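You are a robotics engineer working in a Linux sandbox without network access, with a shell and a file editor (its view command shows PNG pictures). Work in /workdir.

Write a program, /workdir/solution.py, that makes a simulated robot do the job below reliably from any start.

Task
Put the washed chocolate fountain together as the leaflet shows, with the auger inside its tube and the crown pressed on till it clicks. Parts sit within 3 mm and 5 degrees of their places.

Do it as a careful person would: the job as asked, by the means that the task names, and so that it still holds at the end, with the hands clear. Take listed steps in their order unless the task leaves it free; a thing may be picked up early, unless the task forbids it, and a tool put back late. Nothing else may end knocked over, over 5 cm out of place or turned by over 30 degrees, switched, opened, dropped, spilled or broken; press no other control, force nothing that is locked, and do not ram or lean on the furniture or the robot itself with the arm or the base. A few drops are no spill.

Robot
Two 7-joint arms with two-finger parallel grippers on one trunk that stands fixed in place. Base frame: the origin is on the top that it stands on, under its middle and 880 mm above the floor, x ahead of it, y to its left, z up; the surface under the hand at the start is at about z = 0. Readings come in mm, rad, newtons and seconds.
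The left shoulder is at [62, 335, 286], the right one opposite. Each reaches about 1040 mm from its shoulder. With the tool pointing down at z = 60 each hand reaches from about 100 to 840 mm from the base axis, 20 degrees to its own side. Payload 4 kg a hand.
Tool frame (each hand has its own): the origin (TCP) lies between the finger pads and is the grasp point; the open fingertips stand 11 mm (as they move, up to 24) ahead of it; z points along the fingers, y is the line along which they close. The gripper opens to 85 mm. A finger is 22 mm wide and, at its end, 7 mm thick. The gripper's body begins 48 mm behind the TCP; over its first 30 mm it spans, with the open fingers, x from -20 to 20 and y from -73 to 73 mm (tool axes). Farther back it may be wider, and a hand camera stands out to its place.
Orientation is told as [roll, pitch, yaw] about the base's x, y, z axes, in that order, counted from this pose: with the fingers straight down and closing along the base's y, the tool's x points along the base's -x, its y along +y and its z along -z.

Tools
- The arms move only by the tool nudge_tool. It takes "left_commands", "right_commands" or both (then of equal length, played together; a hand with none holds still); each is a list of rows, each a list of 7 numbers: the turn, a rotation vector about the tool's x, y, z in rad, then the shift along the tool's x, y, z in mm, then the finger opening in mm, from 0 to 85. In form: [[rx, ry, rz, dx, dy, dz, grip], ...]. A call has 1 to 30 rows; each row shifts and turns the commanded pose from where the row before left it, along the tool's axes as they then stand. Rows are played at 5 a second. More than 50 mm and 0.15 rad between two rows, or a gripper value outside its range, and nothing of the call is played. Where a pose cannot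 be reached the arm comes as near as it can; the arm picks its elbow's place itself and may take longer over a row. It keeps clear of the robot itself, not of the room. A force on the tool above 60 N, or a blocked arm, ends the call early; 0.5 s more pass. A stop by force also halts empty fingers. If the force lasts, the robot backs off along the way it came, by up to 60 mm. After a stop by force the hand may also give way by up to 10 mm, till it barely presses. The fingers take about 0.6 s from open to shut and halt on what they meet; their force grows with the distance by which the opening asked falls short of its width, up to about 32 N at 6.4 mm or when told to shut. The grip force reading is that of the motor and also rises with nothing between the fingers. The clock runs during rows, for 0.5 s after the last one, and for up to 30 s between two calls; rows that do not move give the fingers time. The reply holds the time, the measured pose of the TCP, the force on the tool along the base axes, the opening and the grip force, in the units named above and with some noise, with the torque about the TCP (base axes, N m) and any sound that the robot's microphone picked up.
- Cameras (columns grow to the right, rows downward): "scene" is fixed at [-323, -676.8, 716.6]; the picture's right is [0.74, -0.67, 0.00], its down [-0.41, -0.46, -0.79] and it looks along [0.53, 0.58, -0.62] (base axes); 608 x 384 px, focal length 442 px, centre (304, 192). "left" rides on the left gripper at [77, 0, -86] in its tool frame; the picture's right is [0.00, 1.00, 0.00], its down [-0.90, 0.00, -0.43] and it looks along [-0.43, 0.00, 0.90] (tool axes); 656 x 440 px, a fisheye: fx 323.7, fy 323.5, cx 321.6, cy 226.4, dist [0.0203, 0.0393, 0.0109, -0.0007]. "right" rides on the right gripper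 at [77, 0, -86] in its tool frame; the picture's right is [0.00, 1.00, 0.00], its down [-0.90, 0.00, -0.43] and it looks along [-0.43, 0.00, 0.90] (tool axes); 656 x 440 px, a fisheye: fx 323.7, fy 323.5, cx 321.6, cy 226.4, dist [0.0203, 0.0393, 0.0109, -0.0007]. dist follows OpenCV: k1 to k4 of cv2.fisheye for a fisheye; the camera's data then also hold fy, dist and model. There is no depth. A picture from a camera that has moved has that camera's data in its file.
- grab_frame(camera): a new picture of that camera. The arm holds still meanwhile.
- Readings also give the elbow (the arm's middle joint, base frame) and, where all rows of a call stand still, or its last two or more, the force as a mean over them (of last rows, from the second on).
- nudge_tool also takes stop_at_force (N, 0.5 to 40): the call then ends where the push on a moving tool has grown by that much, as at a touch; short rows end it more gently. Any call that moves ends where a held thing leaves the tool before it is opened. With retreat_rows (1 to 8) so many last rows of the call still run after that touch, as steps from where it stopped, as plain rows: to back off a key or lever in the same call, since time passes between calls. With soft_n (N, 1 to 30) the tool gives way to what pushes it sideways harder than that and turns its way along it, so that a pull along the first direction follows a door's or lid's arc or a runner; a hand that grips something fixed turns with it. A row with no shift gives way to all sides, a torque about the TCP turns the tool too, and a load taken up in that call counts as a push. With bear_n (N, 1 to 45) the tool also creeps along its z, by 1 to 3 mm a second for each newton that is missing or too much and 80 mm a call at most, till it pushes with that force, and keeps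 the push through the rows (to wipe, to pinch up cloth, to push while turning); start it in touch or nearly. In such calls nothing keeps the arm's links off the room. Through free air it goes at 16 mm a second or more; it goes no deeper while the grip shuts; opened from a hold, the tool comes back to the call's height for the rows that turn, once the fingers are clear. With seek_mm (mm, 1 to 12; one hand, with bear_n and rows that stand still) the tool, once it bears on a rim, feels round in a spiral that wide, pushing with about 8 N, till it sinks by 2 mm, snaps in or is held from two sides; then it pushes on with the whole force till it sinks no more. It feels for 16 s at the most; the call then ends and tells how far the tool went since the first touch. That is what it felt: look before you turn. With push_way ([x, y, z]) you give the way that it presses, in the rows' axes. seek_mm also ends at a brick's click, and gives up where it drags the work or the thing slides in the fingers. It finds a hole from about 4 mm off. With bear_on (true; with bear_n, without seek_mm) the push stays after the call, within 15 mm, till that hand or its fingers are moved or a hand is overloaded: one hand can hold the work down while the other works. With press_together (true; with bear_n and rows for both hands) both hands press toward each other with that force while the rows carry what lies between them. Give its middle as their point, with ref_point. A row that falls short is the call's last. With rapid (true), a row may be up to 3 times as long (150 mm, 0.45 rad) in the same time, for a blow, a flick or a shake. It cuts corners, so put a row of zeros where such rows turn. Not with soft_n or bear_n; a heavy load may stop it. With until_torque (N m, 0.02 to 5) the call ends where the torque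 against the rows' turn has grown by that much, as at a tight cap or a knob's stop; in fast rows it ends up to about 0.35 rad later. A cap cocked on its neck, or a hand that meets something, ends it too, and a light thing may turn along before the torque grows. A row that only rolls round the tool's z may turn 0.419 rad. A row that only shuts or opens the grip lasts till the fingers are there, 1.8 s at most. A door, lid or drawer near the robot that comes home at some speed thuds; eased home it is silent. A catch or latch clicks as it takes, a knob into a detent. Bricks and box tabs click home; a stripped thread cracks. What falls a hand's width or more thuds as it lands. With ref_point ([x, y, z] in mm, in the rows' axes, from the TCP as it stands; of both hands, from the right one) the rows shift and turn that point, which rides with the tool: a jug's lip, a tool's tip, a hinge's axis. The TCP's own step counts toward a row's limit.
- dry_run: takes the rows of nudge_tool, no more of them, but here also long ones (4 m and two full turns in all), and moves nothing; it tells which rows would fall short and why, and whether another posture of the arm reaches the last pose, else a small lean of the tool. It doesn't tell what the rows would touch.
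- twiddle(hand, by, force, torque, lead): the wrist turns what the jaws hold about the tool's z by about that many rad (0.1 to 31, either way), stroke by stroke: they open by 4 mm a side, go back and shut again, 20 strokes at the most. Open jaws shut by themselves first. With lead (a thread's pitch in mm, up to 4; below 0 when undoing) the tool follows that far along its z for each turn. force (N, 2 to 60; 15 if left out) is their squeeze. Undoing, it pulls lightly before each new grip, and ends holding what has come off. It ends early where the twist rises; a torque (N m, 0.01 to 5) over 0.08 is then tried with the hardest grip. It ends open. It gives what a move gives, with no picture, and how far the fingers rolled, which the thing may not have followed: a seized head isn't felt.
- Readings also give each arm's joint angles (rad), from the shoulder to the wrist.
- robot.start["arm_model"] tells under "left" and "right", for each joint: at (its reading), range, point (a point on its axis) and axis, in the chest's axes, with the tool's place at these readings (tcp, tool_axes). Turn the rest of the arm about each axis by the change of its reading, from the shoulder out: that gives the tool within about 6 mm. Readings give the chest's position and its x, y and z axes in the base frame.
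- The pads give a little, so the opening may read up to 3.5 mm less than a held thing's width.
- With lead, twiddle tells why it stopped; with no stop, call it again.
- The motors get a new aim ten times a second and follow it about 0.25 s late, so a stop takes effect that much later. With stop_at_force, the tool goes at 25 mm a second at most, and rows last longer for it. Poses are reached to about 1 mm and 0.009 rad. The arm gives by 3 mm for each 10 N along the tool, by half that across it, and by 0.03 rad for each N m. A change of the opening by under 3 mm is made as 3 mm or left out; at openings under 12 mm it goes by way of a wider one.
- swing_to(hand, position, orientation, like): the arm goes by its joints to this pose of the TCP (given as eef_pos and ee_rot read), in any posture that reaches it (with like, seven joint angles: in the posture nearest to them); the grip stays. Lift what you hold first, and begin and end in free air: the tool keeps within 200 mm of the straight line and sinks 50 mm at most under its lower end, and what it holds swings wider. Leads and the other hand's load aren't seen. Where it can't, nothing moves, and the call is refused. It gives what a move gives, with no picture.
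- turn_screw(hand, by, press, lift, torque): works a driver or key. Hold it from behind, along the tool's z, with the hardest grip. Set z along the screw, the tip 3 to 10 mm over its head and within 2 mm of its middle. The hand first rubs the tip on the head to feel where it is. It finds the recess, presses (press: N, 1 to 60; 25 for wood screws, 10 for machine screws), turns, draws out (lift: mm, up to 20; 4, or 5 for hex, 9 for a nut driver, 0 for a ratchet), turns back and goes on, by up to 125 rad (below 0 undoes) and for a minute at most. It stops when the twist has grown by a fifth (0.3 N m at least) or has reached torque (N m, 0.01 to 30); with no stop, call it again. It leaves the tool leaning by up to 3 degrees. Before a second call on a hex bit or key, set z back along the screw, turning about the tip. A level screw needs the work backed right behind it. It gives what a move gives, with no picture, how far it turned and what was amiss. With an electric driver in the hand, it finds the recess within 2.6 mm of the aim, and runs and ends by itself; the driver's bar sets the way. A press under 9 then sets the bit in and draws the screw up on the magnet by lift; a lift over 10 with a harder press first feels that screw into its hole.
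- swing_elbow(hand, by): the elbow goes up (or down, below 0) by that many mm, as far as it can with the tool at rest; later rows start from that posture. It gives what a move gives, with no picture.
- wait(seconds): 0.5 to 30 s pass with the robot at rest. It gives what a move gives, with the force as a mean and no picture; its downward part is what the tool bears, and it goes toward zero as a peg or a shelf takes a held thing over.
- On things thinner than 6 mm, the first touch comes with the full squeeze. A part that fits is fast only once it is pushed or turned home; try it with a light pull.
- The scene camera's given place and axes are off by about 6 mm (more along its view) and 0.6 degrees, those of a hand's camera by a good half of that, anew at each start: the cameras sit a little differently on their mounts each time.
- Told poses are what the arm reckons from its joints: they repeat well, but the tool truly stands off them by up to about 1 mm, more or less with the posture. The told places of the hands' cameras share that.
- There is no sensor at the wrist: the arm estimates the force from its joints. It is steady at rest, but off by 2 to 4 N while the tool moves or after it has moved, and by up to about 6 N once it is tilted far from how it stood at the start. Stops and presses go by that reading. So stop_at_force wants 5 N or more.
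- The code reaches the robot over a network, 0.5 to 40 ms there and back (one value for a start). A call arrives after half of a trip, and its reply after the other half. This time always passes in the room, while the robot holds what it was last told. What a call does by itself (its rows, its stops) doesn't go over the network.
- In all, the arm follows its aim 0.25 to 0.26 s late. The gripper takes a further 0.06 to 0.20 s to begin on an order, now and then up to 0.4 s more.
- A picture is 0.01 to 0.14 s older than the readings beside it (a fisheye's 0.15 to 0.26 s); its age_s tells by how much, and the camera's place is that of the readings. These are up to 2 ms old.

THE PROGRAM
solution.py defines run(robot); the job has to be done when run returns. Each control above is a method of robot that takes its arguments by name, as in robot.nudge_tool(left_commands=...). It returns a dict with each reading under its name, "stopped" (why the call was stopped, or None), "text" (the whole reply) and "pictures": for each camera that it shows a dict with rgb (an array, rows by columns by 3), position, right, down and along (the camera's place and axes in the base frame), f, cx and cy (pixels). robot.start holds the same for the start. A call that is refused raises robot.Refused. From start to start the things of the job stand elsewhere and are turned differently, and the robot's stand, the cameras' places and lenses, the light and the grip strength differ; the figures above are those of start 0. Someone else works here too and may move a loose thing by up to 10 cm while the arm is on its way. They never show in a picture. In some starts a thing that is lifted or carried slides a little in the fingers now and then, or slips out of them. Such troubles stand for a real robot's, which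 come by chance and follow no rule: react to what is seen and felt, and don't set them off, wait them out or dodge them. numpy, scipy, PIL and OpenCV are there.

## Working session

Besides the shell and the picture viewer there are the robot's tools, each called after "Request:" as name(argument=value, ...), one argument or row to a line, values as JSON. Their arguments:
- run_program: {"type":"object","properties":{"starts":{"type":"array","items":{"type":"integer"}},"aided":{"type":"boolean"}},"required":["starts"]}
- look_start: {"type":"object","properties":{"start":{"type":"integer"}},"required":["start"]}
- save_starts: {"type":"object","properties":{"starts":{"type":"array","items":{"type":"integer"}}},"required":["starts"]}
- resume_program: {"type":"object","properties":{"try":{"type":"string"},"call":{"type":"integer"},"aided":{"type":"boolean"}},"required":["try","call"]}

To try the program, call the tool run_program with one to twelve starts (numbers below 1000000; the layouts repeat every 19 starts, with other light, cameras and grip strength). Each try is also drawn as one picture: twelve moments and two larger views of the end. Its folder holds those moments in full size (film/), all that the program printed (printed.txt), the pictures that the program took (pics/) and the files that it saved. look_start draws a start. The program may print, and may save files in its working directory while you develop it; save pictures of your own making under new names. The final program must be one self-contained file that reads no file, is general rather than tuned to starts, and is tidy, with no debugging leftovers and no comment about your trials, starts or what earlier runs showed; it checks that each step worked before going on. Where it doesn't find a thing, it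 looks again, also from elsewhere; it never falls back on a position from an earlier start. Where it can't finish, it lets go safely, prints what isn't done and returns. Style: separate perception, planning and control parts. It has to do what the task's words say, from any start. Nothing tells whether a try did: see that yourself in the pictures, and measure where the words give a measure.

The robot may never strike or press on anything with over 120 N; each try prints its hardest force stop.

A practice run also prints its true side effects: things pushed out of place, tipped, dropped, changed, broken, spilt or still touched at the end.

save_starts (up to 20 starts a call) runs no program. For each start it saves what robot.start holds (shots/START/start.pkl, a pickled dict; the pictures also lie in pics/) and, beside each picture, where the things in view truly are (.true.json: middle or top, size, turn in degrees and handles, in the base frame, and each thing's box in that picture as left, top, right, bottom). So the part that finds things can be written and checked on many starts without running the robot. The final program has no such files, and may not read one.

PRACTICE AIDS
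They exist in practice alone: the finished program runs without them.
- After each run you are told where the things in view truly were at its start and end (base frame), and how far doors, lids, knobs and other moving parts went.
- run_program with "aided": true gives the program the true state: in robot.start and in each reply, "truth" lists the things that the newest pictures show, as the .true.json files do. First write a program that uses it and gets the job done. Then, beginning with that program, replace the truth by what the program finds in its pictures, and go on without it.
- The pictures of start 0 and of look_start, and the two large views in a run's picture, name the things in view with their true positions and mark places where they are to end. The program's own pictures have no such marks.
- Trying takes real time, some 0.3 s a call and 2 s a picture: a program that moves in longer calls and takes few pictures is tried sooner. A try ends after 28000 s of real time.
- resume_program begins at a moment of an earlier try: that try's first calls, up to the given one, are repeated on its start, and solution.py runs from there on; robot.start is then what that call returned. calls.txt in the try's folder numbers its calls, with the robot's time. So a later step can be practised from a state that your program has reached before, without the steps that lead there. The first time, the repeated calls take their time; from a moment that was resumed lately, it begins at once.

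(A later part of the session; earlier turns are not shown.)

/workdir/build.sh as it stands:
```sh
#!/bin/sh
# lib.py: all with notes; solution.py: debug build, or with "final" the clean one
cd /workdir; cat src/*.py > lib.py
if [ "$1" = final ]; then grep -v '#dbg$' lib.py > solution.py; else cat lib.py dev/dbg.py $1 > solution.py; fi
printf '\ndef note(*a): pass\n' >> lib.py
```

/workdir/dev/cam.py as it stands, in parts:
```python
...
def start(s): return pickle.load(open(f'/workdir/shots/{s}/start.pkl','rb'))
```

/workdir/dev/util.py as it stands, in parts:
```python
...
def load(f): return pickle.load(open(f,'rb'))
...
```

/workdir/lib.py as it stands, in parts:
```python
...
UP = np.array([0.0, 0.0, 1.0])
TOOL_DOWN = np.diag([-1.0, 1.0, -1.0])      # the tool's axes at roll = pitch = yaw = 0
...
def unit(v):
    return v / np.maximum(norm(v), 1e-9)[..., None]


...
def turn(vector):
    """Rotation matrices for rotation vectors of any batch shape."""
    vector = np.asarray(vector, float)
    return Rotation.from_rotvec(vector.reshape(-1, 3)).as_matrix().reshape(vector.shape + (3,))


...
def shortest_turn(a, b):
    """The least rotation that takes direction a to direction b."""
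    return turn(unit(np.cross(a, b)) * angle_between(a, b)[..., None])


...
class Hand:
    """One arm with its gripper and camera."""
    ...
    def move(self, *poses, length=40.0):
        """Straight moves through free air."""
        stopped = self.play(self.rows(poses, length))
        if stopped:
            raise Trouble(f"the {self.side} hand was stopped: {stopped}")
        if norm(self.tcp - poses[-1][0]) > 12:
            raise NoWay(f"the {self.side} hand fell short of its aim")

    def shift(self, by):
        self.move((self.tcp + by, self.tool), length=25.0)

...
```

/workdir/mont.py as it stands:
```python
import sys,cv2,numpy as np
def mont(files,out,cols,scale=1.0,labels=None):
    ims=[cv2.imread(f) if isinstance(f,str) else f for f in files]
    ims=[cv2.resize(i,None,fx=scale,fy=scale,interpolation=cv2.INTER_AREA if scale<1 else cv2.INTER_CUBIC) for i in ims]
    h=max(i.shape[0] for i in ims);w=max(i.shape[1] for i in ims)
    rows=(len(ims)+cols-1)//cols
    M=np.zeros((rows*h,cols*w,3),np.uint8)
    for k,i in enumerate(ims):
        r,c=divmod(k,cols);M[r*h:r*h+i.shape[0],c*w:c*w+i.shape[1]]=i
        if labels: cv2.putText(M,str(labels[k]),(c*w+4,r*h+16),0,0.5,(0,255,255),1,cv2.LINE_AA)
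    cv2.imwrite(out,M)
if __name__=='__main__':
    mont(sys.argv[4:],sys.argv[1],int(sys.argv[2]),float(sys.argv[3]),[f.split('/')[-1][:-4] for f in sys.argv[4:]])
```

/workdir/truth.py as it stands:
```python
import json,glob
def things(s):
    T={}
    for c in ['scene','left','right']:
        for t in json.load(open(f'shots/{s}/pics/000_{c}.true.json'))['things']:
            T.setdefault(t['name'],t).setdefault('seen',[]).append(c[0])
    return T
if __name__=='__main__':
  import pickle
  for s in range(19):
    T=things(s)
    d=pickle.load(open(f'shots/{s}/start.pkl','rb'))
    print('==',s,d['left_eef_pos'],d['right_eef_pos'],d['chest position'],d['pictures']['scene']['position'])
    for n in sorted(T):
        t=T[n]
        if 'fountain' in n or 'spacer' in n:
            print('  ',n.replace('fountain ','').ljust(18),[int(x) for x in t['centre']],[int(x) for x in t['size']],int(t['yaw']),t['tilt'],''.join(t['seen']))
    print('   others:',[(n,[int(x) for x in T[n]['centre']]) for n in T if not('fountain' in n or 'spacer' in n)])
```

```bash
cd /workdir; cp solution.py v/sol_021.py; cat > solution.py <<'E'
import pickle
def run(robot):
    s=robot.start
    print({k:s[k] for k in s if k.startswith('left')})
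    print(s['text'][:600])
    for c in ('scene','left','right'):
        r=robot.grab_frame(camera=c); pickle.dump(r['pictures'][c],open(c+'.pkl','wb'))
    r=robot.wait(seconds=1.0)
    print({k:r[k] for k in r if k.startswith('left')})
    print([(t['name'],t['centre'],t.get('tilt')) for t in r.get('truth',()) if 'tube' in t['name'] or 'base' in t['name']])
E
```

```text
(no output)
```

Request:
resume_program(
  try="021_start31",
  call=242,
  aided=true,
)

```text
start 31: the program ran to its end; ended at 443 s after 4 calls; force stops 0; side effects: cf tube is still touched; picture: runs/022_start31/film.png
truly, at the start (base frame, mm): fountain motor base middle [285.0, 17.0, 40.0], turned 97.0 degrees; fountain bowl middle [267.0, -180.0, 16.0], turned 77.0 degrees; fountain auger middle [273.0, -385.0, 76.0], turned -83.0 degrees; fountain tube middle [250.0, -229.0, 39.0], turned 18.0 degrees; spacer collar middle [258.0, 418.0, 18.0], turned -94.0 degrees; large fountain tier middle [388.0, 394.0, 23.0], turned -7.0 degrees; middle fountain tier middle [373.0, 214.0, 23.0], turned -94.0 degrees; small fountain tier middle [260.0, 307.0, 23.0], turned -94.0 degrees; fountain crown middle [261.0, 181.0, 20.0], turned 10.0 degrees; beaker middle [450.0, -560.0, 55.0], turned -90.0 degrees; fountain peg board middle [318.0, -380.0, 14.0], turned -83.0 degrees; fountain tier board middle [325.0, 302.0, 4.0], turned -94.0 degrees; small shallow steel pan middle [560.0, -400.0, 33.0], turned -90.0 degrees; spray bottle middle [620.0, -560.0, 135.0], turned 110.0 degrees; highball glass middle [480.0, -690.0, 73.0], turned -90.0 degrees; chocolate fountain leaflet middle [580.0, 287.0, 133.0], turned -89.0 degrees
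truly, at the end (base frame, mm): fountain motor base middle [285.0, 24.0, 48.0], turned 97.0 degrees; fountain bowl middle [286.0, 30.0, 80.0], turned 158.0 degrees; fountain tube middle [291.0, 47.0, 138.0], turned -38.0 degrees; large fountain tier middle [289.0, 42.0, 122.0], turned -38.0 degrees; middle fountain tier middle [373.0, 214.0, 23.0], turned -94.0 degrees; small fountain tier middle [260.0, 307.0, 23.0], turned -94.0 degrees; fountain crown middle [261.0, 181.0, 20.0], turned 10.0 degrees; fountain tier board middle [325.0, 302.0, 4.0], turned -94.0 degrees; chocolate fountain leaflet middle [580.0, 287.0, 133.0], turned -89.0 degrees; coffee cup middle [518.0, -47.0, 33.0], turned -148.0 degrees; hardness meter middle [247.0, -673.0, 9.0], turned -93.0 degrees; hardness meter power button middle [243.0, -754.0, 22.0], slid to -0.0 (shut 0.0, open 4.0); probe thermometer middle [327.0, -673.0, 9.0], turned -86.0 degrees; probe thermometer power button middle [332.0, -754.0, 22.0], slid to -0.0 (shut 0.0, open 4.0); beaker middle [450.0, -560.0, 55.0], turned -90.0 degrees; cutlery pot middle [625.0, -40.0, 65.0], turned -90.0 degrees
truly, parts that move: hardness meter power button slides from 0 (shut) to 4 (open) mm: -0 at the start, -0 to -0 on the way, -0 at the end; probe thermometer power button slides from 0 (shut) to 4 (open) mm: -0 at the start, -0 to -0 on the way, -0 at the end; fork drawer slides from 0 (shut) to 368 (open) mm: 0 at the start, 0 to 0 on the way, 0 at the end; spoon drawer slides from 0 (shut) to 368 (open) mm: 0 at the start, 0 to 0 on the way, 0 at the end
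{'left_eef_pos': [347.1, 148.7, 154.4], 'left_ee_rot': [0.017, 0.513, -2.014], 'left_contact_force': [-3.6, -2.5, 31.7], 'left_moment': [-2.5, 1.1, -0.17], 'left_opening': 57.2, 'left_grasp_force': 0.1, 'left_joint angles': [1.452, 0.506, 0.672, 2.014, 0.223, 0.909, -2.094], 'left_elbow': [91.0, 124.9, 651.9]}
time_s: 441.1
left_eef_pos: [347.1, 148.7, 154.4]
left_ee_rot: [0.017, 0.513, -2.014]
left_contact_force: [-3.6, -2.5, 31.7]
left_moment: [-2.5, 1.1, -0.17]
left_opening: 57.2
left_grasp_force: 0.1
left_joint angles: [1.452, 0.506, 0.672, 2.014, 0.223, 0.909, -2.094]
left_elbow: [91.0, 124.9, 651.9]
right_eef_pos: [215.0, -610.0, 290.3]
right_ee_rot: [0.003, -0.002, 2.1]
right_contact_force: [-1.3, 1.7, 1.0]
right_moment: [-0.16, -0.19, -0.16]
right_opening: 46.8
right_grasp_force: 0.1
right_joint angles: [-0.908, 0.054, 0.168, 1.862, -0.005, 1.229, 0.033]
right_elbow: [69.8, -352.0, 706.0]
ch
{'left_eef_pos': [347.1, 148.8, 154.3], 'left_ee_rot': [0.017, 0.513, -2.013], 'left_contact_force': [-3.7, -2.4, 31.2], 'left_mean force': [-3.64, -2.44, 31.3], 'left_moment': [-2.48, 1.08, -0.17], 'left_opening': 57.2, 'left_grasp_force': 0.1, 'left_joint angles': [1.45, 0.506, 0.67, 2.014, 0.223, 0.909, -2.094], 'left_elbow': [91.0, 124.9, 651.9]}
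[('fountain motor base', [285.0, 24.0, 48.0], 10), ('fountain tube', [291.0, 47.0, 138.0], 17)]
```

```bash
cd /workdir; export OMP_NUM_THREADS=1; cat > dev/v8.py <<'E'
from util import *
ims=[]
tool=Rotation.from_euler('xyz',[0.017,0.513,-2.014]).as_matrix()@TOOL_DOWN; tcp=np.array([347.1,148.7,154.4]); print(tool.T)
top=np.array([291,47,138.])+unit(np.array([.05,.28,.96]))*71; print('top in tool',(top-tcp)@tool)
for c in ('scene','left'):
    p=load(f'runs/022_start31/{c}.pkl'); im=np.ascontiguousarray(p['rgb'][...,::-1])
    if c=='scene':
        R=np.column_stack([p[k] for k in ('right','down','along')]); e=np.array(p['position']); print(e)
        v=(top-e)@R; u=np.array([p['cx'],p['cy']])+p['f']*v[:2]/v[2]; k=4; u0=u-[80,55]
        im=cv2.warpAffine(im,np.array([[k,0,-u0[0]*k],[0,k,-u0[1]*k]]),(656,440),flags=cv2.INTER_CUBIC)
    ims.append(im)
mont(ims,'v/a.png',2)
E
python3 dev/v8.py
```

```text
[[ 0.37  0.79  0.49]
 [ 0.9  -0.44  0.01]
 [ 0.23  0.44 -0.87]]
top in tool [-58.69 -10.81 -92.57]
[ 57.6 719.9 803.6]
```

View /workdir/v/a.png

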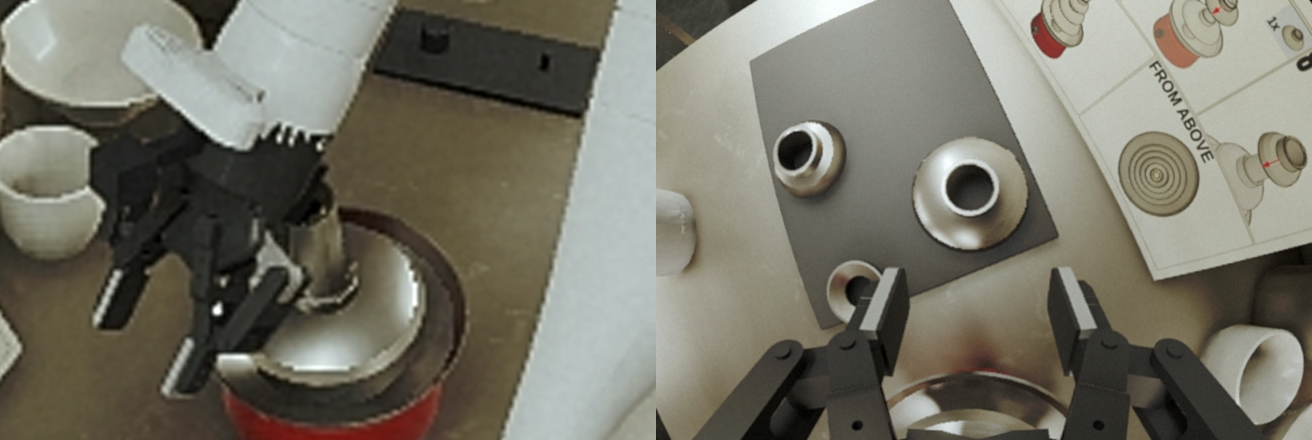

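```bash
cd /workdir; ./build.sh; cp lib.py solution.py; cat >> solution.py <<'E'
import pickle
def run(robot):
    d=pickle.load(open('/workdir/shots/12/start.pkl','rb'))
    for k in ('arm_model','chest position','chest axes'): robot.start.setdefault(k,d[k])
    h=Hand(robot,'left')
    h.shift(np.array([-10,-20,90.]))
    h.move((np.array([220,200,330.]),h.tool))
    eye=np.array([57.6,719.9,803.6]); at=np.array([200,420,430.])
    h.move((at,TOOL_DOWN@turn(np.array([0,0,2.0]))))
    sight=unit(at+[0,0,100]-eye); side=unit(np.cross(UP,sight))
    z=unit(np.cross(sight,side)); z*=-np.sign(z[2]); z=unit(z+(-UP))
    tool=shortest_turn(h.tool[:,2],z)@h.tool
    h.move((at,tool))
    for k in range(8):
        r=robot.grab_frame(camera='scene'); pickle.dump((r['pictures']['scene'],h.tcp,h.tool,h.opening,h.q),open(f'h{k}.pkl','wb')); print(h.q.round(1))
        try: h.move((at,h.tool@turn(np.array([0,0,np.pi/4]))))
        except Trouble as e: print(e)
E
```

```text
(no output)
```

Request:
resume_program(
  try="021_start31",
  call=241,
  aided=false,
)

```text
start 31: the program ran to its end; ended at 459 s after 20 calls; force stops 0; side effects: none; picture: runs/023_start31/film.png
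truly, at the start (base frame, mm): fountain motor base middle [285.0, 17.0, 40.0], turned 97.0 degrees; fountain bowl middle [267.0, -180.0, 16.0], turned 77.0 degrees; fountain auger middle [273.0, -385.0, 76.0], turned -83.0 degrees; fountain tube middle [250.0, -229.0, 39.0], turned 18.0 degrees; spacer collar middle [258.0, 418.0, 18.0], turned -94.0 degrees; large fountain tier middle [388.0, 394.0, 23.0], turned -7.0 degrees; middle fountain tier middle [373.0, 214.0, 23.0], turned -94.0 degrees; small fountain tier middle [260.0, 307.0, 23.0], turned -94.0 degrees; fountain crown middle [261.0, 181.0, 20.0], turned 10.0 degrees; beaker middle [450.0, -560.0, 55.0], turned -90.0 degrees; fountain peg board middle [318.0, -380.0, 14.0], turned -83.0 degrees; fountain tier board middle [325.0, 302.0, 4.0], turned -94.0 degrees; small shallow steel pan middle [560.0, -400.0, 33.0], turned -90.0 degrees; spray bottle middle [620.0, -560.0, 135.0], turned 110.0 degrees; highball glass middle [480.0, -690.0, 73.0], turned -90.0 degrees; chocolate fountain leaflet middle [580.0, 287.0, 133.0], turned -89.0 degrees
truly, at the end (base frame, mm): fountain motor base middle [285.0, 17.0, 40.0], turned 97.0 degrees; fountain bowl middle [285.0, 17.0, 71.0], turned 158.0 degrees; fountain auger middle [285.0, 17.0, 127.0], turned -100.0 degrees; fountain tube middle [285.0, 17.0, 130.0], turned -40.0 degrees; spacer collar middle [285.0, 16.0, 89.0], turned -170.0 degrees; large fountain tier middle [285.0, 16.0, 114.0], turned -37.0 degrees; middle fountain tier middle [373.0, 214.0, 23.0], turned -94.0 degrees; small fountain tier middle [260.0, 307.0, 23.0], turned -94.0 degrees; fountain crown middle [261.0, 181.0, 20.0], turned 10.0 degrees; hardness meter middle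 [247.0, -673.0, 9.0], turned -93.0 degrees; hardness meter power button middle [243.0, -754.0, 22.0], slid to -0.0 (shut 0.0, open 4.0); probe thermometer middle [327.0, -673.0, 9.0], turned -86.0 degrees; probe thermometer power button middle [332.0, -754.0, 22.0], slid to -0.0 (shut 0.0, open 4.0); beaker middle [450.0, -560.0, 55.0], turned -90.0 degrees; highball glass middle [480.0, -690.0, 73.0], turned -90.0 degrees; fountain peg board middle [318.0, -380.0, 14.0], turned -83.0 degrees
truly, parts that move: hardness meter power button slides from 0 (shut) to 4 (open) mm: -0 at the start, -0 to -0 on the way, -0 at the end; probe thermometer power button slides from 0 (shut) to 4 (open) mm: -0 at the start, -0 to -0 on the way, -0 at the end; fork drawer slides from 0 (shut) to 368 (open) mm: 0 at the start, 0 to 0 on the way, 0 at the end; spoon drawer slides from 0 (shut) to 368 (open) mm: 0 at the start, 0 to 0 on the way, 0 at the end
[ 0.7 -0.4  0.4  1.8  0.4  1.9 -1.4]
[ 1.  -0.4  0.5  1.8  0.4  2.  -0.8]
[ 1.  -0.4  0.5  1.8  0.4  2.  -0. ]
[ 1.1 -0.4  0.5  1.8  0.4  2.   0.8]
[ 1.  -0.4  0.5  1.8  0.4  2.   1.5]
[ 1.1 -0.4  0.5  1.8  0.4  2.   2.3]
[ 1.2 -0.5  0.6  1.8  0.4  2.1  3. ]
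[ 1.2 -0.5  0.6  1.8  0.4  2.1  3.1]
```

```bash
cd /workdir && ls && ls dev src runs | head -120 && cat build.sh && wc -l src/*.py && free -m
```

```text
build.sh
dev
lib.py
mont.py
pics
runs
shots
solution.py
src
start0
truth.py
v
dev:
base.py
cam.py
cands.py
crop.py
d8.py
dbg.py
dims.py
drops.py
e1.py
e2.py
e3.py
e4.py
e5.py
e6.py
e7.py
e8.py
ed.py
feat.py
joint.py
kin0.py
mkres.py
p1.py
p10.py
p11.py
p12.py
p13.py
p14.py
p15.py
p16.py
p17.py
p18.py
p19.py
p2.py
p20.py
p21.py
p3.py
p4.py
p5.py
p6.py
p7.py
p8.py
p9.py
res.py
scan.py
slides.py
strips.py
sum.sh
t1.py
t10.py
t11.py
t12.py
t13.py
t14.py
t15.py
t2.py
t3.py
t4.py
t5.py
t6.py
t7.py
t8.py
t9.py
t_load.py
t_still.py
tbeak.py
tdet.py
tdet2.py
tdrop.py
tmap.py
tplan.py
tplan2.py
tplan3.py
troute.py
undef.py
util.py
v1.py
v2.py
v3.py
v4.py
v5.py
v6.py
v7.py
v8.py

runs:
002_start0
003_start0
004_start0
005_start10
006_start10
007_start10
008_start6
009_start11
009_start12
009_start5
009_start7
010_start0
010_start1
010_start10
010_start13
010_start14
010_start16
010_start2
010_start3
010_start4
010_start6
010_start8
010_start9
011_start0
011_start10
011_start4
011_start9
012_start0
012_start10
012_start12
012_start4
013_start12
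014_start12
015_start10
#!/bin/sh
# lib.py: all with notes; solution.py: debug build, or with "final" the clean one
cd /workdir; cat src/*.py > lib.py
if [ "$1" = final ]; then grep -v '#dbg$' lib.py > solution.py; else cat lib.py dev/dbg.py $1 > solution.py; fi
printf '\ndef note(*a): pass\n' >> lib.py
    90 src/00_head.py
   140 src/10_shapes.py
    49 src/11_kit.py
   191 src/20_camera.py
   326 src/30_find.py
   306 src/40_kin.py
    35 src/45_plan.py
   250 src/46_transfer.py
    55 src/50_scene.py
   176 src/60_hand.py
    68 src/62_arms.py
   197 src/64_scout.py
   295 src/70_job.py
  2178 total
               total        used        free      shared  buff/cache   available
Mem:            3984         354        3646          13         211        3629
Swap:              0           0           0
```

```bash
cd /workdir && cat src/00_head.py src/10_shapes.py src/11_kit.py src/20_camera.py
```

```text
"""Put a chocolate fountain together with two arms.

The leaflet's order: bowl on the motor base, auger on the drive pin, tube over the auger, then
spacer collar, large, middle and small tier over the tube, and the crown pressed on its top.

Every part is a body of revolution.  Its pose is found by fitting its outline to the edges in the
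hand cameras' pictures.  All lengths are in mm, angles in rad, places in the robot's base frame.
"""
import itertools
import time
from collections import Counter
from contextlib import suppress
from dataclasses import dataclass, field, replace
from functools import partial

import cv2
import numpy as np
from scipy.sparse.csgraph import dijkstra
from scipy.spatial.transform import Rotation

# ======================================================================================
# Geometry
# ======================================================================================

UP = np.array([0.0, 0.0, 1.0])
TOOL_DOWN = np.diag([-1.0, 1.0, -1.0])      # the tool's axes at roll = pitch = yaw = 0


def norm(v):
    return np.sqrt(np.sum(np.square(v), axis=-1))


def unit(v):
    return v / np.maximum(norm(v), 1e-9)[..., None]


def angle_between(a, b):
    return np.arccos(np.clip(np.sum(a * b, axis=-1), -1.0, 1.0))


def turn(vector):
    """Rotation matrices for rotation vectors of any batch shape."""
    vector = np.asarray(vector, float)
    return Rotation.from_rotvec(vector.reshape(-1, 3)).as_matrix().reshape(vector.shape + (3,))


def turn_vector(matrix):
    """Rotation vectors for rotation matrices of any batch shape."""
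    return Rotation.from_matrix(matrix.reshape(-1, 3, 3)).as_rotvec().reshape(matrix.shape[:-1])


def transposed(matrix):
    return np.swapaxes(matrix, -1, -2)


def apply(matrix, vector):
    return (matrix @ vector[..., None])[..., 0]


def basis(axis):
    """A frame (columns) whose z is the given axis."""
    x, y, z = map(float, axis)
    sign = 1.0 if z >= 0 else -1.0
    a = -1 / (sign + z)
    return np.array([[1 + sign * x * x * a, x * y * a, x],
                     [sign * x * y * a, sign + y * y * a, y],
                     [-sign * x, -y, z]])


def shortest_turn(a, b):
    """The least rotation that takes direction a to direction b."""
    return turn(unit(np.cross(a, b)) * angle_between(a, b)[..., None])


def heading(azimuth):
    azimuth = np.asarray(azimuth, float)
    return np.stack([np.cos(azimuth), np.sin(azimuth), np.zeros_like(azimuth)], axis=-1)


def tool_axes(toward, up, lean):
    """Tool frame that points against `up`, leant by `lean` to `toward`, the camera's side."""
    c, s = np.cos(lean)[..., None], np.sin(lean)[..., None]
    x, z = toward * c + up * s, toward * s - up * c
    return np.stack([x, np.cross(z, x), z], axis=-1)


def fingertip(opening):
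    """How far the fingertips stand ahead of the TCP; the fingers swing on 57 mm links."""
    return np.sqrt(57.15 ** 2 - (np.asarray(opening) / 2 - 5.3) ** 2) - 33.0


# ======================================================================================
# The parts
# ======================================================================================

BLANK, UNSEEN, ROUND, SHARP = -1, 0, 1, 2    # how a corner of a section shows; BLANK: nor does the side after it


class Shape:
    """A body of revolution, given by its section: (radius, height, look), counter-clockwise."""

    CELL, BORDER = 0.25, 12.0

    def __init__(self, name, section, **traits):
        self.name, self.sketches = name, {}
        self.ends_alike, self.blind_leans, self.slides, self.slack = False, (), (0, 4, 8, 12), 3.0
        self.side_on = None
        self.__dict__.update(traits)
        table = np.array(section, float)
        self.corners, self.looks = table[:, :2], table[:, 2].astype(int)
        self.sides = np.roll(self.corners, -1, axis=0) - self.corners
        self.normals = unit(self.sides[:, ::-1] * [1, -1])
        self.radius, self.height = self.corners.max(axis=0)
        self.long = self.height > 2 * self.radius
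        size = np.ceil([(self.height + 2 * self.BORDER) / self.CELL,
                        (self.radius + self.BORDER) / self.CELL]).astype(int)
        solid = np.zeros(size, np.uint8)
        outline = np.round((self.corners + [0, self.BORDER]) / self.CELL).astype(np.int32)
        cv2.fillPoly(solid, [outline], 1)
        self.field = self.CELL * (cv2.distanceTransform(1 - solid, cv2.DIST_L2, 5)
                                  - cv2.distanceTransform(solid, cv2.DIST_L2, 5))

    def distance(self, r, z):
        """Signed distance from the body, at radius r and height z of its own frame."""
        inner_r = np.minimum(r, self.radius + self.BORDER - 1)
        inner_z = np.clip(z, 1 - self.BORDER, self.height + self.BORDER - 1)
        near = self.field[((inner_z + self.BORDER) / self.CELL + 0.5).astype(int),
                          (inner_r / self.CELL + 0.5).astype(int)]
        beyond = np.hypot(np.maximum(r - self.radius, 0), np.maximum(np.maximum(-z, z - self.height), 0))
        return np.where((r == inner_r) & (z == inner_z), near,
                        np.maximum(beyond, np.hypot(near, np.hypot(r - inner_r, z - inner_z))))

    def hides(self, points, eye):
        """Whether the body lies between each point and the eye (all in its own frame)."""
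        way = unit(eye - points)
        travelled = np.full(len(points), 0.8)
        hidden = np.zeros(len(points), bool)
        for _ in range(36):
            p = points + way * travelled[:, None]
            gap = self.distance(np.hypot(p[:, 0], p[:, 1]), p[:, 2])
            hidden |= gap < -0.55
            travelled += np.maximum(gap, 0.7 + 0.03 * travelled)
        return hidden

    def edges(self, eye, spacing):
        """Points and tangents of the edges that the eye sees, and the corner that each is of."""
        eye_r, eye_azimuth = np.hypot(eye[0], eye[1]), np.arctan2(eye[1], eye[0])
        if self.side_on and abs(eye[2] - self.height / 2) < self.side_on.steepest * eye_r:
            return self.side_on.edges(eye, spacing)
        points, tangents, labels = [], [], []
        for i in np.flatnonzero(self.looks > UNSEEN):
            r, z = self.corners[i]
            azimuth = np.linspace(0, 2 * np.pi, int(np.clip(6.3 * r / spacing, 12, 110)), endpoint=False)
            out = eye_r * np.cos(azimuth - eye_azimuth) - r
            before, after = (n[0] * out + n[1] * (eye[2] - z) > 0 for n in self.normals[[i - 1, i]])
            azimuth = azimuth[before | after if self.looks[i] == SHARP else before != after]
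            points.append(r * heading(azimuth) + z * UP)
            tangents.append(heading(azimuth + np.pi / 2))
            labels.append(np.full(len(azimuth), i))
        for i in np.flatnonzero((self.normals[:, 0] > 0.5) & (norm(self.sides) > 5) & (self.looks != BLANK)):
            (r, z), (n_r, n_z) = self.corners[i], self.normals[i]
            cosine = (r - n_z * (eye[2] - z) / n_r) / max(eye_r, 1e-6)
            if abs(cosine) >= 1:
                continue
            seen_length = norm(self.sides[i]) * eye_r / norm(eye - z * UP)
            count = max(1, int(seen_length / spacing))
            line = self.corners[i] + ((np.arange(count) + 0.5) / count)[:, None] * self.sides[i]
            for out in heading(eye_azimuth + np.arccos(cosine) * np.array([1, -1])):
                points.append(line[:, :1] * out + line[:, 1:] * UP)
                tangents.append(np.tile(unit(self.sides[i, 0] * out + self.sides[i, 1] * UP), (count, 1)))
                labels.append(np.full(count, len(self.corners) + i))
        points, tangents, labels = map(np.concatenate, (points, tangents, labels))
        seen = ~self.hides(points, eye)
        return points[seen], tangents[seen], labels[seen]

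    def sketch(self, eye):
        """Some 40 edge points and tangents for about this eye, kept for use in a search."""
        offset = eye - self.height / 2 * UP
        key = round(float(angle_between(unit(offset), UP)) / 0.1), round(4 * np.log(norm(offset)))
        if key not in self.sketches:
            like = np.exp(key[1] / 4) * np.array([np.sin(0.1 * key[0]), 0, np.cos(0.1 * key[0])])
            points, tangents, _ = self.edges(like + self.height / 2 * UP, 2.0)
            self.sketches[key] = np.array([points, tangents])[:, np.linspace(0, len(points) - 1, 44).astype(int)]
        c, s = unit(eye[:2] + 1e-6)
        return self.sketches[key] @ np.array([[c, s, 0], [-s, c, 0], [0, 0, 1]])


@dataclass
class Body:
    """A part at a pose: the middle of its foot and its axis."""
    shape: Shape
    foot: np.ndarray
    axis: np.ndarray = field(default_factory=UP.copy)
    score: float = 0.0

    def at(self, height):
        return self.foot + self.axis * height

    @property
    def middle(self):
        return self.at(self.shape.height / 2)

    @property
    def top(self):
        return self.at(self.shape.height)

    @property
    def tilt(self):
        return float(angle_between(self.axis, UP))

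    def local(self, points):
        return (points - self.foot) @ basis(self.axis)

    def distance(self, points):
        offset = points - self.foot
        z = offset @ self.axis
        return self.shape.distance(np.sqrt(np.maximum(np.sum(offset * offset, axis=-1) - z * z, 0)), z)

    def moved(self, rotation, shift):
        return replace(self, foot=rotation @ self.foot + shift, axis=rotation @ self.axis)

    def shifted(self, shift):
        return replace(self, foot=self.foot + shift)

    def flipped(self):
        return replace(self, foot=self.top, axis=-self.axis)

    def in_tool(self, tcp, tool):
        return self.moved(tool.T, -tcp @ tool)



def tier(name, seat, dome):
    """A tier: a dome, given from its rim inward, under the hub that it is gripped by."""
    hub = [(21.2, 18.5, SHARP), (21, 29.8, SHARP), (17.3, 29.5, SHARP)]
    return Shape(name, [(17.3, 0, UNSEEN), *dome, *hub], seat=seat, guide=TUBE, entry=201, width=42,
                 depths=(9.5,), lean=0.6)


# What shows of the long parts from the side, up to a line of sight of this steepness.
AUGER_ENDS = Shape("auger's ends", [(0, 0, UNSEEN), (11.7, 0, SHARP), (11.7, 22, SHARP), (4.3, 22, BLANK),
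                                    (4.3, 123, UNSEEN), (7.1, 123, SHARP), (7.1, 135, SHARP), (0, 135, UNSEEN)],
                   steepest=1.1)
TUBE_OUTSIDE = Shape("tube's outside", [(0, 0, UNSEEN), (16.3, 0, SHARP), (16.3, 142, SHARP), (0, 142, UNSEEN)],
                     steepest=0.55)
AUGER_PITCH = 15.0

# seat: height of the part's foot in the fountain.  guide: the part whose axis it is lined up with.
# entry: height at which it meets the fountain.  width, depths: across what, and how far down from
# its top, the fingers take it.  lean: the best angle between the hand and its axis; blind_leans:
# those at which the camera cannot see how it is held.  slides: how far down in the fingers a picture
# is searched for it.  slack: how far above its seat it may seem to stop and yet be home.
BASE = Shape("motor base", [(0, 0, UNSEEN), (70, 0, UNSEEN), (70, 1.5, ROUND), (64.2, 49, ROUND), (62.4, 52, ROUND),
                            (58.8, 55, ROUND), (8.8, 55, SHARP), (8.8, 59.3, SHARP), (3.9, 60, UNSEEN),
                            (3.9, 79, SHARP), (0, 80, UNSEEN)], seat=0)
BOWL = Shape("bowl", [(9, 0, UNSEEN), (52, 0, UNSEEN), (78.5, 18, UNSEEN), (83.8, 31, UNSEEN), (82, 32.3, SHARP),
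                      (76.3, 20.2, SHARP), (51.2, 4, SHARP), (21.1, 4, SHARP), (21.1, 23.4, SHARP),
                      (17.3, 23.4, SHARP), (17.3, 4, UNSEEN), (9, 4, SHARP)],
             seat=55, guide=BASE, entry=80, width=42, depths=(25,), lean=0.2)
AUGER = Shape("auger", [(0, 0, UNSEEN), (11.7, 0, SHARP), (11.7, 20, UNSEEN), (11.9, 22, UNSEEN), (11.9, 114, ROUND),
                        (7.1, 117, UNSEEN), (7.1, 135, SHARP), (0, 135, UNSEEN)],
              seat=60, guide=BOWL, entry=80, width=23, depths=(38, 64), lean=0.1, blind_leans=(0.4, 0.6),
              slides=(0,), slack=9.0, side_on=AUGER_ENDS)
TUBE = Shape("tube", [(13.2, 0, SHARP), (16.3, 0, SHARP), (16.3, 142, SHARP), (13.2, 142, SHARP)],
             seat=59, guide=BOWL, entry=195, width=32, depths=(36, 64), lean=0.3, ends_alike=True,
             side_on=TUBE_OUTSIDE)
COLLAR = Shape("spacer collar", [(17.2, 0.5, SHARP), (21.2, 0, SHARP), (21, 19.6, SHARP), (17.5, 19.6, SHARP)],
               seat=79, guide=TUBE, entry=201, width=42, depths=(11,), lean=0.95, ends_alike=True)
LARGE = tier("large tier", 99, [(60, 0, UNSEEN), (60, 1, SHARP), (55.6, 8.8, SHARP), (40, 17, ROUND)])
MIDDLE = tier("middle tier", 129, [(48, 0, UNSEEN), (47.9, 1, SHARP), (45, 8.5, SHARP), (35.7, 16, ROUND)])
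SMALL = tier("small tier", 159, [(35.6, 0, UNSEEN), (35.5, 1, SHARP), (34.3, 8, ROUND), (29.4, 16, SHARP)])
CROWN = Shape("crown", [(17, 0, UNSEEN), (21.1, 0, SHARP), (20.5, 12, UNSEEN), (25, 20, UNSEEN), (25, 22.4, SHARP),
                        (23, 22.7, SHARP), (13, 13.2, SHARP), (13, 10, UNSEEN), (17, 10, UNSEEN)],
              seat=191, guide=TUBE, entry=201, width=50, depths=(16,), lean=0.2, slack=5.0)
BEAKER = Shape("beaker", [(0, 0, UNSEEN), (39, 0, SHARP), (45, 110, SHARP), (43, 110, UNSEEN), (37, 3, UNSEEN),
                          (0, 3, UNSEEN)])
LYING = Shape("lying part", [(0, 0, UNSEEN), (73, 0, UNSEEN), (73, 33, UNSEEN), (0, 33, UNSEEN)], width=32)
SNAG = Shape("something", [(0, 0, UNSEEN), (5, 0, UNSEEN), (5, 10, UNSEEN), (0, 10, UNSEEN)])
ORDER = (BOWL, AUGER, TUBE, COLLAR, LARGE, MIDDLE, SMALL, CROWN)

# ======================================================================================
# Perception: pictures and the fitting of outlines
# ======================================================================================

class Mount:
    """How a hand's camera truly sits, against its told place: shift and turn in its own axes."""

    SPREAD = np.array([3.0, 3.0, 6.0, 0.006, 0.006, 0.006])

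    def __init__(self):
        self.error = np.zeros(6)


class Shot:
    """One picture of a hand's camera, with the pose and opening of that hand."""

    def __init__(self, picture, mount, tcp, axes, opening):
        self.picture, self.mount, self.tcp, self.axes = picture, mount, tcp, axes
        self.told_axes = np.column_stack([picture[k] for k in ("right", "down", "along")])
        self.told_eye = np.asarray(picture["position"], float)
        self.rgb = cv2.GaussianBlur(np.asarray(picture["rgb"], np.float32), (0, 0), 0.7)
        self.grad_u = cv2.Scharr(self.rgb, -1, 1, 0, scale=1 / 32)
        self.grad_v = cv2.Scharr(self.rgb, -1, 0, 1, scale=1 / 32)
        grain = np.percentile(np.sqrt(np.mean(self.grad_u ** 2 + self.grad_v ** 2, axis=2)), 30)
        self.faint = 1.1 * grain + 0.012 * cv2.GaussianBlur(self.rgb.mean(axis=2), (0, 0), 2.0)
        self.free = self._free_of_fingers(opening)
        self.carried = []                            # what the hand held, and so hid
        self.ground = np.median(self.rgb[self.free], axis=0) + 1     # the counter's colour, near enough

    @property
    def frame(self):
        return self.told_axes @ cv2.Rodrigues(self.mount.error[3:])[0]

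    @property
    def eye(self):
        return self.told_eye + self.told_axes @ self.mount.error[:3]

    def project(self, points):
        """Pixels of points in the base frame, through the fisheye lens."""
        p = (points - self.eye.astype(points.dtype)) @ self.frame.astype(points.dtype)
        r = np.maximum(np.hypot(p[..., 0], p[..., 1]), 1e-6)
        theta = np.arctan2(r, p[..., 2])
        square = np.minimum(theta * theta, 2.5)
        k1, k2, k3, k4 = map(float, self.picture["dist"])
        scale = theta * (1 + square * (k1 + square * (k2 + square * (k3 + square * k4)))) / r
        return np.stack([self.picture["cx"] + self.picture["f"] * p[..., 0] * scale,
                         self.picture["cy"] + self.picture["fy"] * p[..., 1] * scale], axis=-1)

    def _free_of_fingers(self, opening):
        free = np.zeros(self.rgb.shape[:2], np.uint8)
        free[3:-3, 3:-3] = 1
        half, tip = opening / 2, fingertip(opening)
        blocks = [((-12, 12), (half - 1, half + 9), (tip - 40, tip + 1)),
                  ((-11, 11), (half, half + 15), (tip - 40, tip - 12)),
                  ((-19, 19), (half - 3, half + 30), (tip - 62, tip - 38)),
                  ((-19, 19), (half + 10, half / 2 + 56), (-70, tip - 52)),
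                  ((-20, 20), (0, 73), (-75, -51))]
        for (xs, ys, zs), sign in itertools.product(blocks, (1, -1)):
            corners = np.array(list(itertools.product(xs, np.linspace(*ys, 4) * sign, zs)), float)
            pixels = self.project(self.tcp + corners @ self.axes.T)
            cv2.fillConvexPoly(free, cv2.convexHull(np.round(pixels).astype(np.int32)), 0)
        return cv2.erode(free, np.ones((5, 5), np.uint8)).astype(bool)

    def index(self, pixels):
        rows, columns = self.free.shape
        return (np.clip(pixels[..., 1] + 0.5, 0, rows - 1).astype(np.int32),
                np.clip(pixels[..., 0] + 0.5, 0, columns - 1).astype(np.int32))

    def shows(self, points):
        return self.free[self.index(self.project(points))]

    def edges_across(self, pixels, normals, reach):
        """Offsets along each normal, and the strength (0 to 1) of the edge that peaks at each."""
        steps = np.arange(-reach - 0.5, reach + 0.6, 0.5)
        where = (pixels[:, None] + steps[:, None] * normals[:, None]).astype(np.float32)
        g_u, g_v, faint = (cv2.remap(image, where, None, cv2.INTER_CUBIC)
                           for image in (self.grad_u, self.grad_v, self.faint))
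        n_u, n_v = normals[:, 0, None, None], normals[:, 1, None, None]
        across = np.sqrt(np.mean((g_u * n_u + g_v * n_v) ** 2, axis=2))
        along = np.sqrt(np.mean((g_v * n_u - g_u * n_v) ** 2, axis=2))
        left, mid, right = across[:, :-2], across[:, 1:-1], across[:, 2:]
        peak = (mid >= left) & (mid > right)
        offset = steps[1:-1] + 0.25 * (right - left) / np.maximum(2 * mid - left - right, 1e-6) * peak
        contrast = (mid / np.maximum(faint[:, 1:-1], 0.1)) ** 2
        aligned = 1 / (1 + (along[:, 1:-1] / (0.4 * mid + 1e-6)) ** 4)
        return offset, peak * aligned * contrast / (contrast + 3.0)


class Sighting:
    """The edge points of one body that one picture should show."""

    def __init__(self, body, shot, others=()):
        self.shot = shot
        range_ = norm(body.middle - shot.eye)
        self.points, self.tangents, self.labels = body.shape.edges(body.local(shot.eye), range_ / 110)
        world = body.foot + self.points @ basis(body.axis).T
        seen = shot.shows(world)
        for other in [*others, *shot.carried]:
            if seen.any() and norm(np.cross(other.middle - shot.eye, unit(body.middle - shot.eye))) < 190:
                seen &= ~other.shape.hides(other.local(world), other.local(shot.eye))
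        self.points, self.tangents, self.labels = self.points[seen], self.tangents[seen], self.labels[seen]
        self.share = float(seen.mean()) if len(seen) else 0.0

    def match(self, body, shift, blur):
        """For each point: its place, how its pixel crosses the edge as it moves, miss, weight."""
        frame = basis(body.axis)
        world = body.foot + self.points @ frame.T - shift
        pixels = self.shot.project(world)
        slope = np.stack([self.shot.project(world + 0.1 * e) - pixels for e in np.eye(3)], axis=-1) / 0.1
        along = unit(apply(slope, self.tangents @ frame.T))
        normals = along[:, ::-1] * [1, -1]
        offset, strength = self.shot.edges_across(pixels, normals, np.ceil(2.5 * blur))
        pull = strength * np.exp(-0.5 * (offset / blur) ** 2)
        total = pull.sum(axis=1)
        miss = (pull * offset).sum(axis=1) / np.maximum(total, 1e-6)
        return world, apply(transposed(slope), normals), miss, pull.max(axis=1)


def near(body, sideways, upward, tilt):
    """A prior that holds a body near its present pose, with these standard deviations."""
    spread = np.array([sideways, sideways, upward])
    return lambda b: np.r_[(b.middle - body.middle) / spread, (b.axis - body.axis) / tilt]


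def nudged(body, step):
    """The body shifted by step[:3] and turned about its middle by step[3:]."""
    axis = unit(body.axis + basis(body.axis)[:, :2] @ step[3:5])
    return replace(body, foot=body.middle + step[:3] - axis * body.shape.height / 2, axis=axis)


FINE = (1.6, 1.3, 1.0, 1.0, 0.8, 0.8)
COARSE = (4.0, 3.5, 3.0, 2.5, 2.0) + FINE


def fit(bodies, priors, shots, blurs=COARSE, others=(), calibrate=False):
    """Fit the bodies' outlines to the edges in the shots; with calibrate, the cameras' mounts too.

    Each shot but the last may stand off its told place a little, as the arm's readings do.
    Returns the bodies, each with the share of its edges that were found as its score.
    """
    bodies = list(bodies)
    mounts = list({id(s.mount): s.mount for s in shots}.values()) if calibrate else []
    first_shot = 5 * len(bodies)
    first_mount = first_shot + 3 * len(shots)
    size = first_mount + 6 * len(mounts)
    shifts = np.zeros((len(shots), 3))
    play = np.repeat([0.5] * (len(shots) - 1) + [0.5 if calibrate else 0.01], 3)
    for round_, blur in enumerate(blurs):
        if round_ % 4 == 0:
            sightings = [(i, j, Sighting(body, shot, [*others, *bodies[:i], *bodies[i + 1:]]))
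                         for i, body in enumerate(bodies) for j, shot in enumerate(shots)
                         if angle_between(unit(body.middle - shot.eye), shot.frame[:, 2]) < 1.2]
            sightings = [entry for entry in sightings if len(entry[2].points) >= 8]
        normal, gradient = np.zeros((size, size)), np.zeros(size)
        found, expected = np.zeros(len(bodies)), np.zeros(len(bodies))

        def add(columns, jacobian, miss, weight):
            weighted = jacobian.T * weight
            normal[np.ix_(columns, columns)] += weighted @ jacobian
            gradient[columns] += weighted @ miss

        for i, j, sighting in sightings:
            body, shot = bodies[i], shots[j]
            world, slope, miss, weight = sighting.match(body, shifts[j], blur)
            lever = np.cross(world - body.middle, slope)
            blocks = [slope, lever @ np.cross(body.axis, basis(body.axis)[:, :2].T).T, -slope]
            columns = [*range(5 * i, 5 * i + 5), *range(first_shot + 3 * j, first_shot + 3 * j + 3)]
            if calibrate:
                blocks += [-slope @ shot.frame, -np.cross(world - shot.eye, slope) @ shot.frame]
                k = first_mount + 6 * mounts.index(shot.mount)
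                columns += range(k, k + 6)
            add(columns, np.hstack(blocks), miss, weight * min(1, 40 / len(weight)) / (1.0 + blur ** 2))
            found[i] += weight.sum()
            expected[i] += len(weight)
        for i, (body, prior) in enumerate(zip(bodies, priors)):
            value = prior(body)
            jacobian = np.column_stack([prior(nudged(body, 1e-4 * e)) - value for e in np.eye(5)]) / 1e-4
            add(list(range(5 * i, 5 * i + 5)), jacobian, -value, 1.0)
        add(list(range(first_shot, first_mount)), np.eye(len(play)), -shifts.ravel(), play ** -2)
        for k, mount in enumerate(mounts):
            add(list(range(first_mount + 6 * k, first_mount + 6 * k + 6)), np.eye(6), -mount.error,
                Mount.SPREAD ** -2)
        step = np.linalg.solve(normal + 1e-6 * np.eye(size), gradient)
        bodies = [replace(nudged(body, step[5 * i:5 * i + 5]), score=found[i] / (expected[i] + 12))
                  for i, body in enumerate(bodies)]
        shifts += step[first_shot:first_mount].reshape(-1, 3)
        for k, mount in enumerate(mounts):
            mount.error = mount.error + step[first_mount + 6 * k:first_mount + 6 * k + 6]
    return bodies
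```

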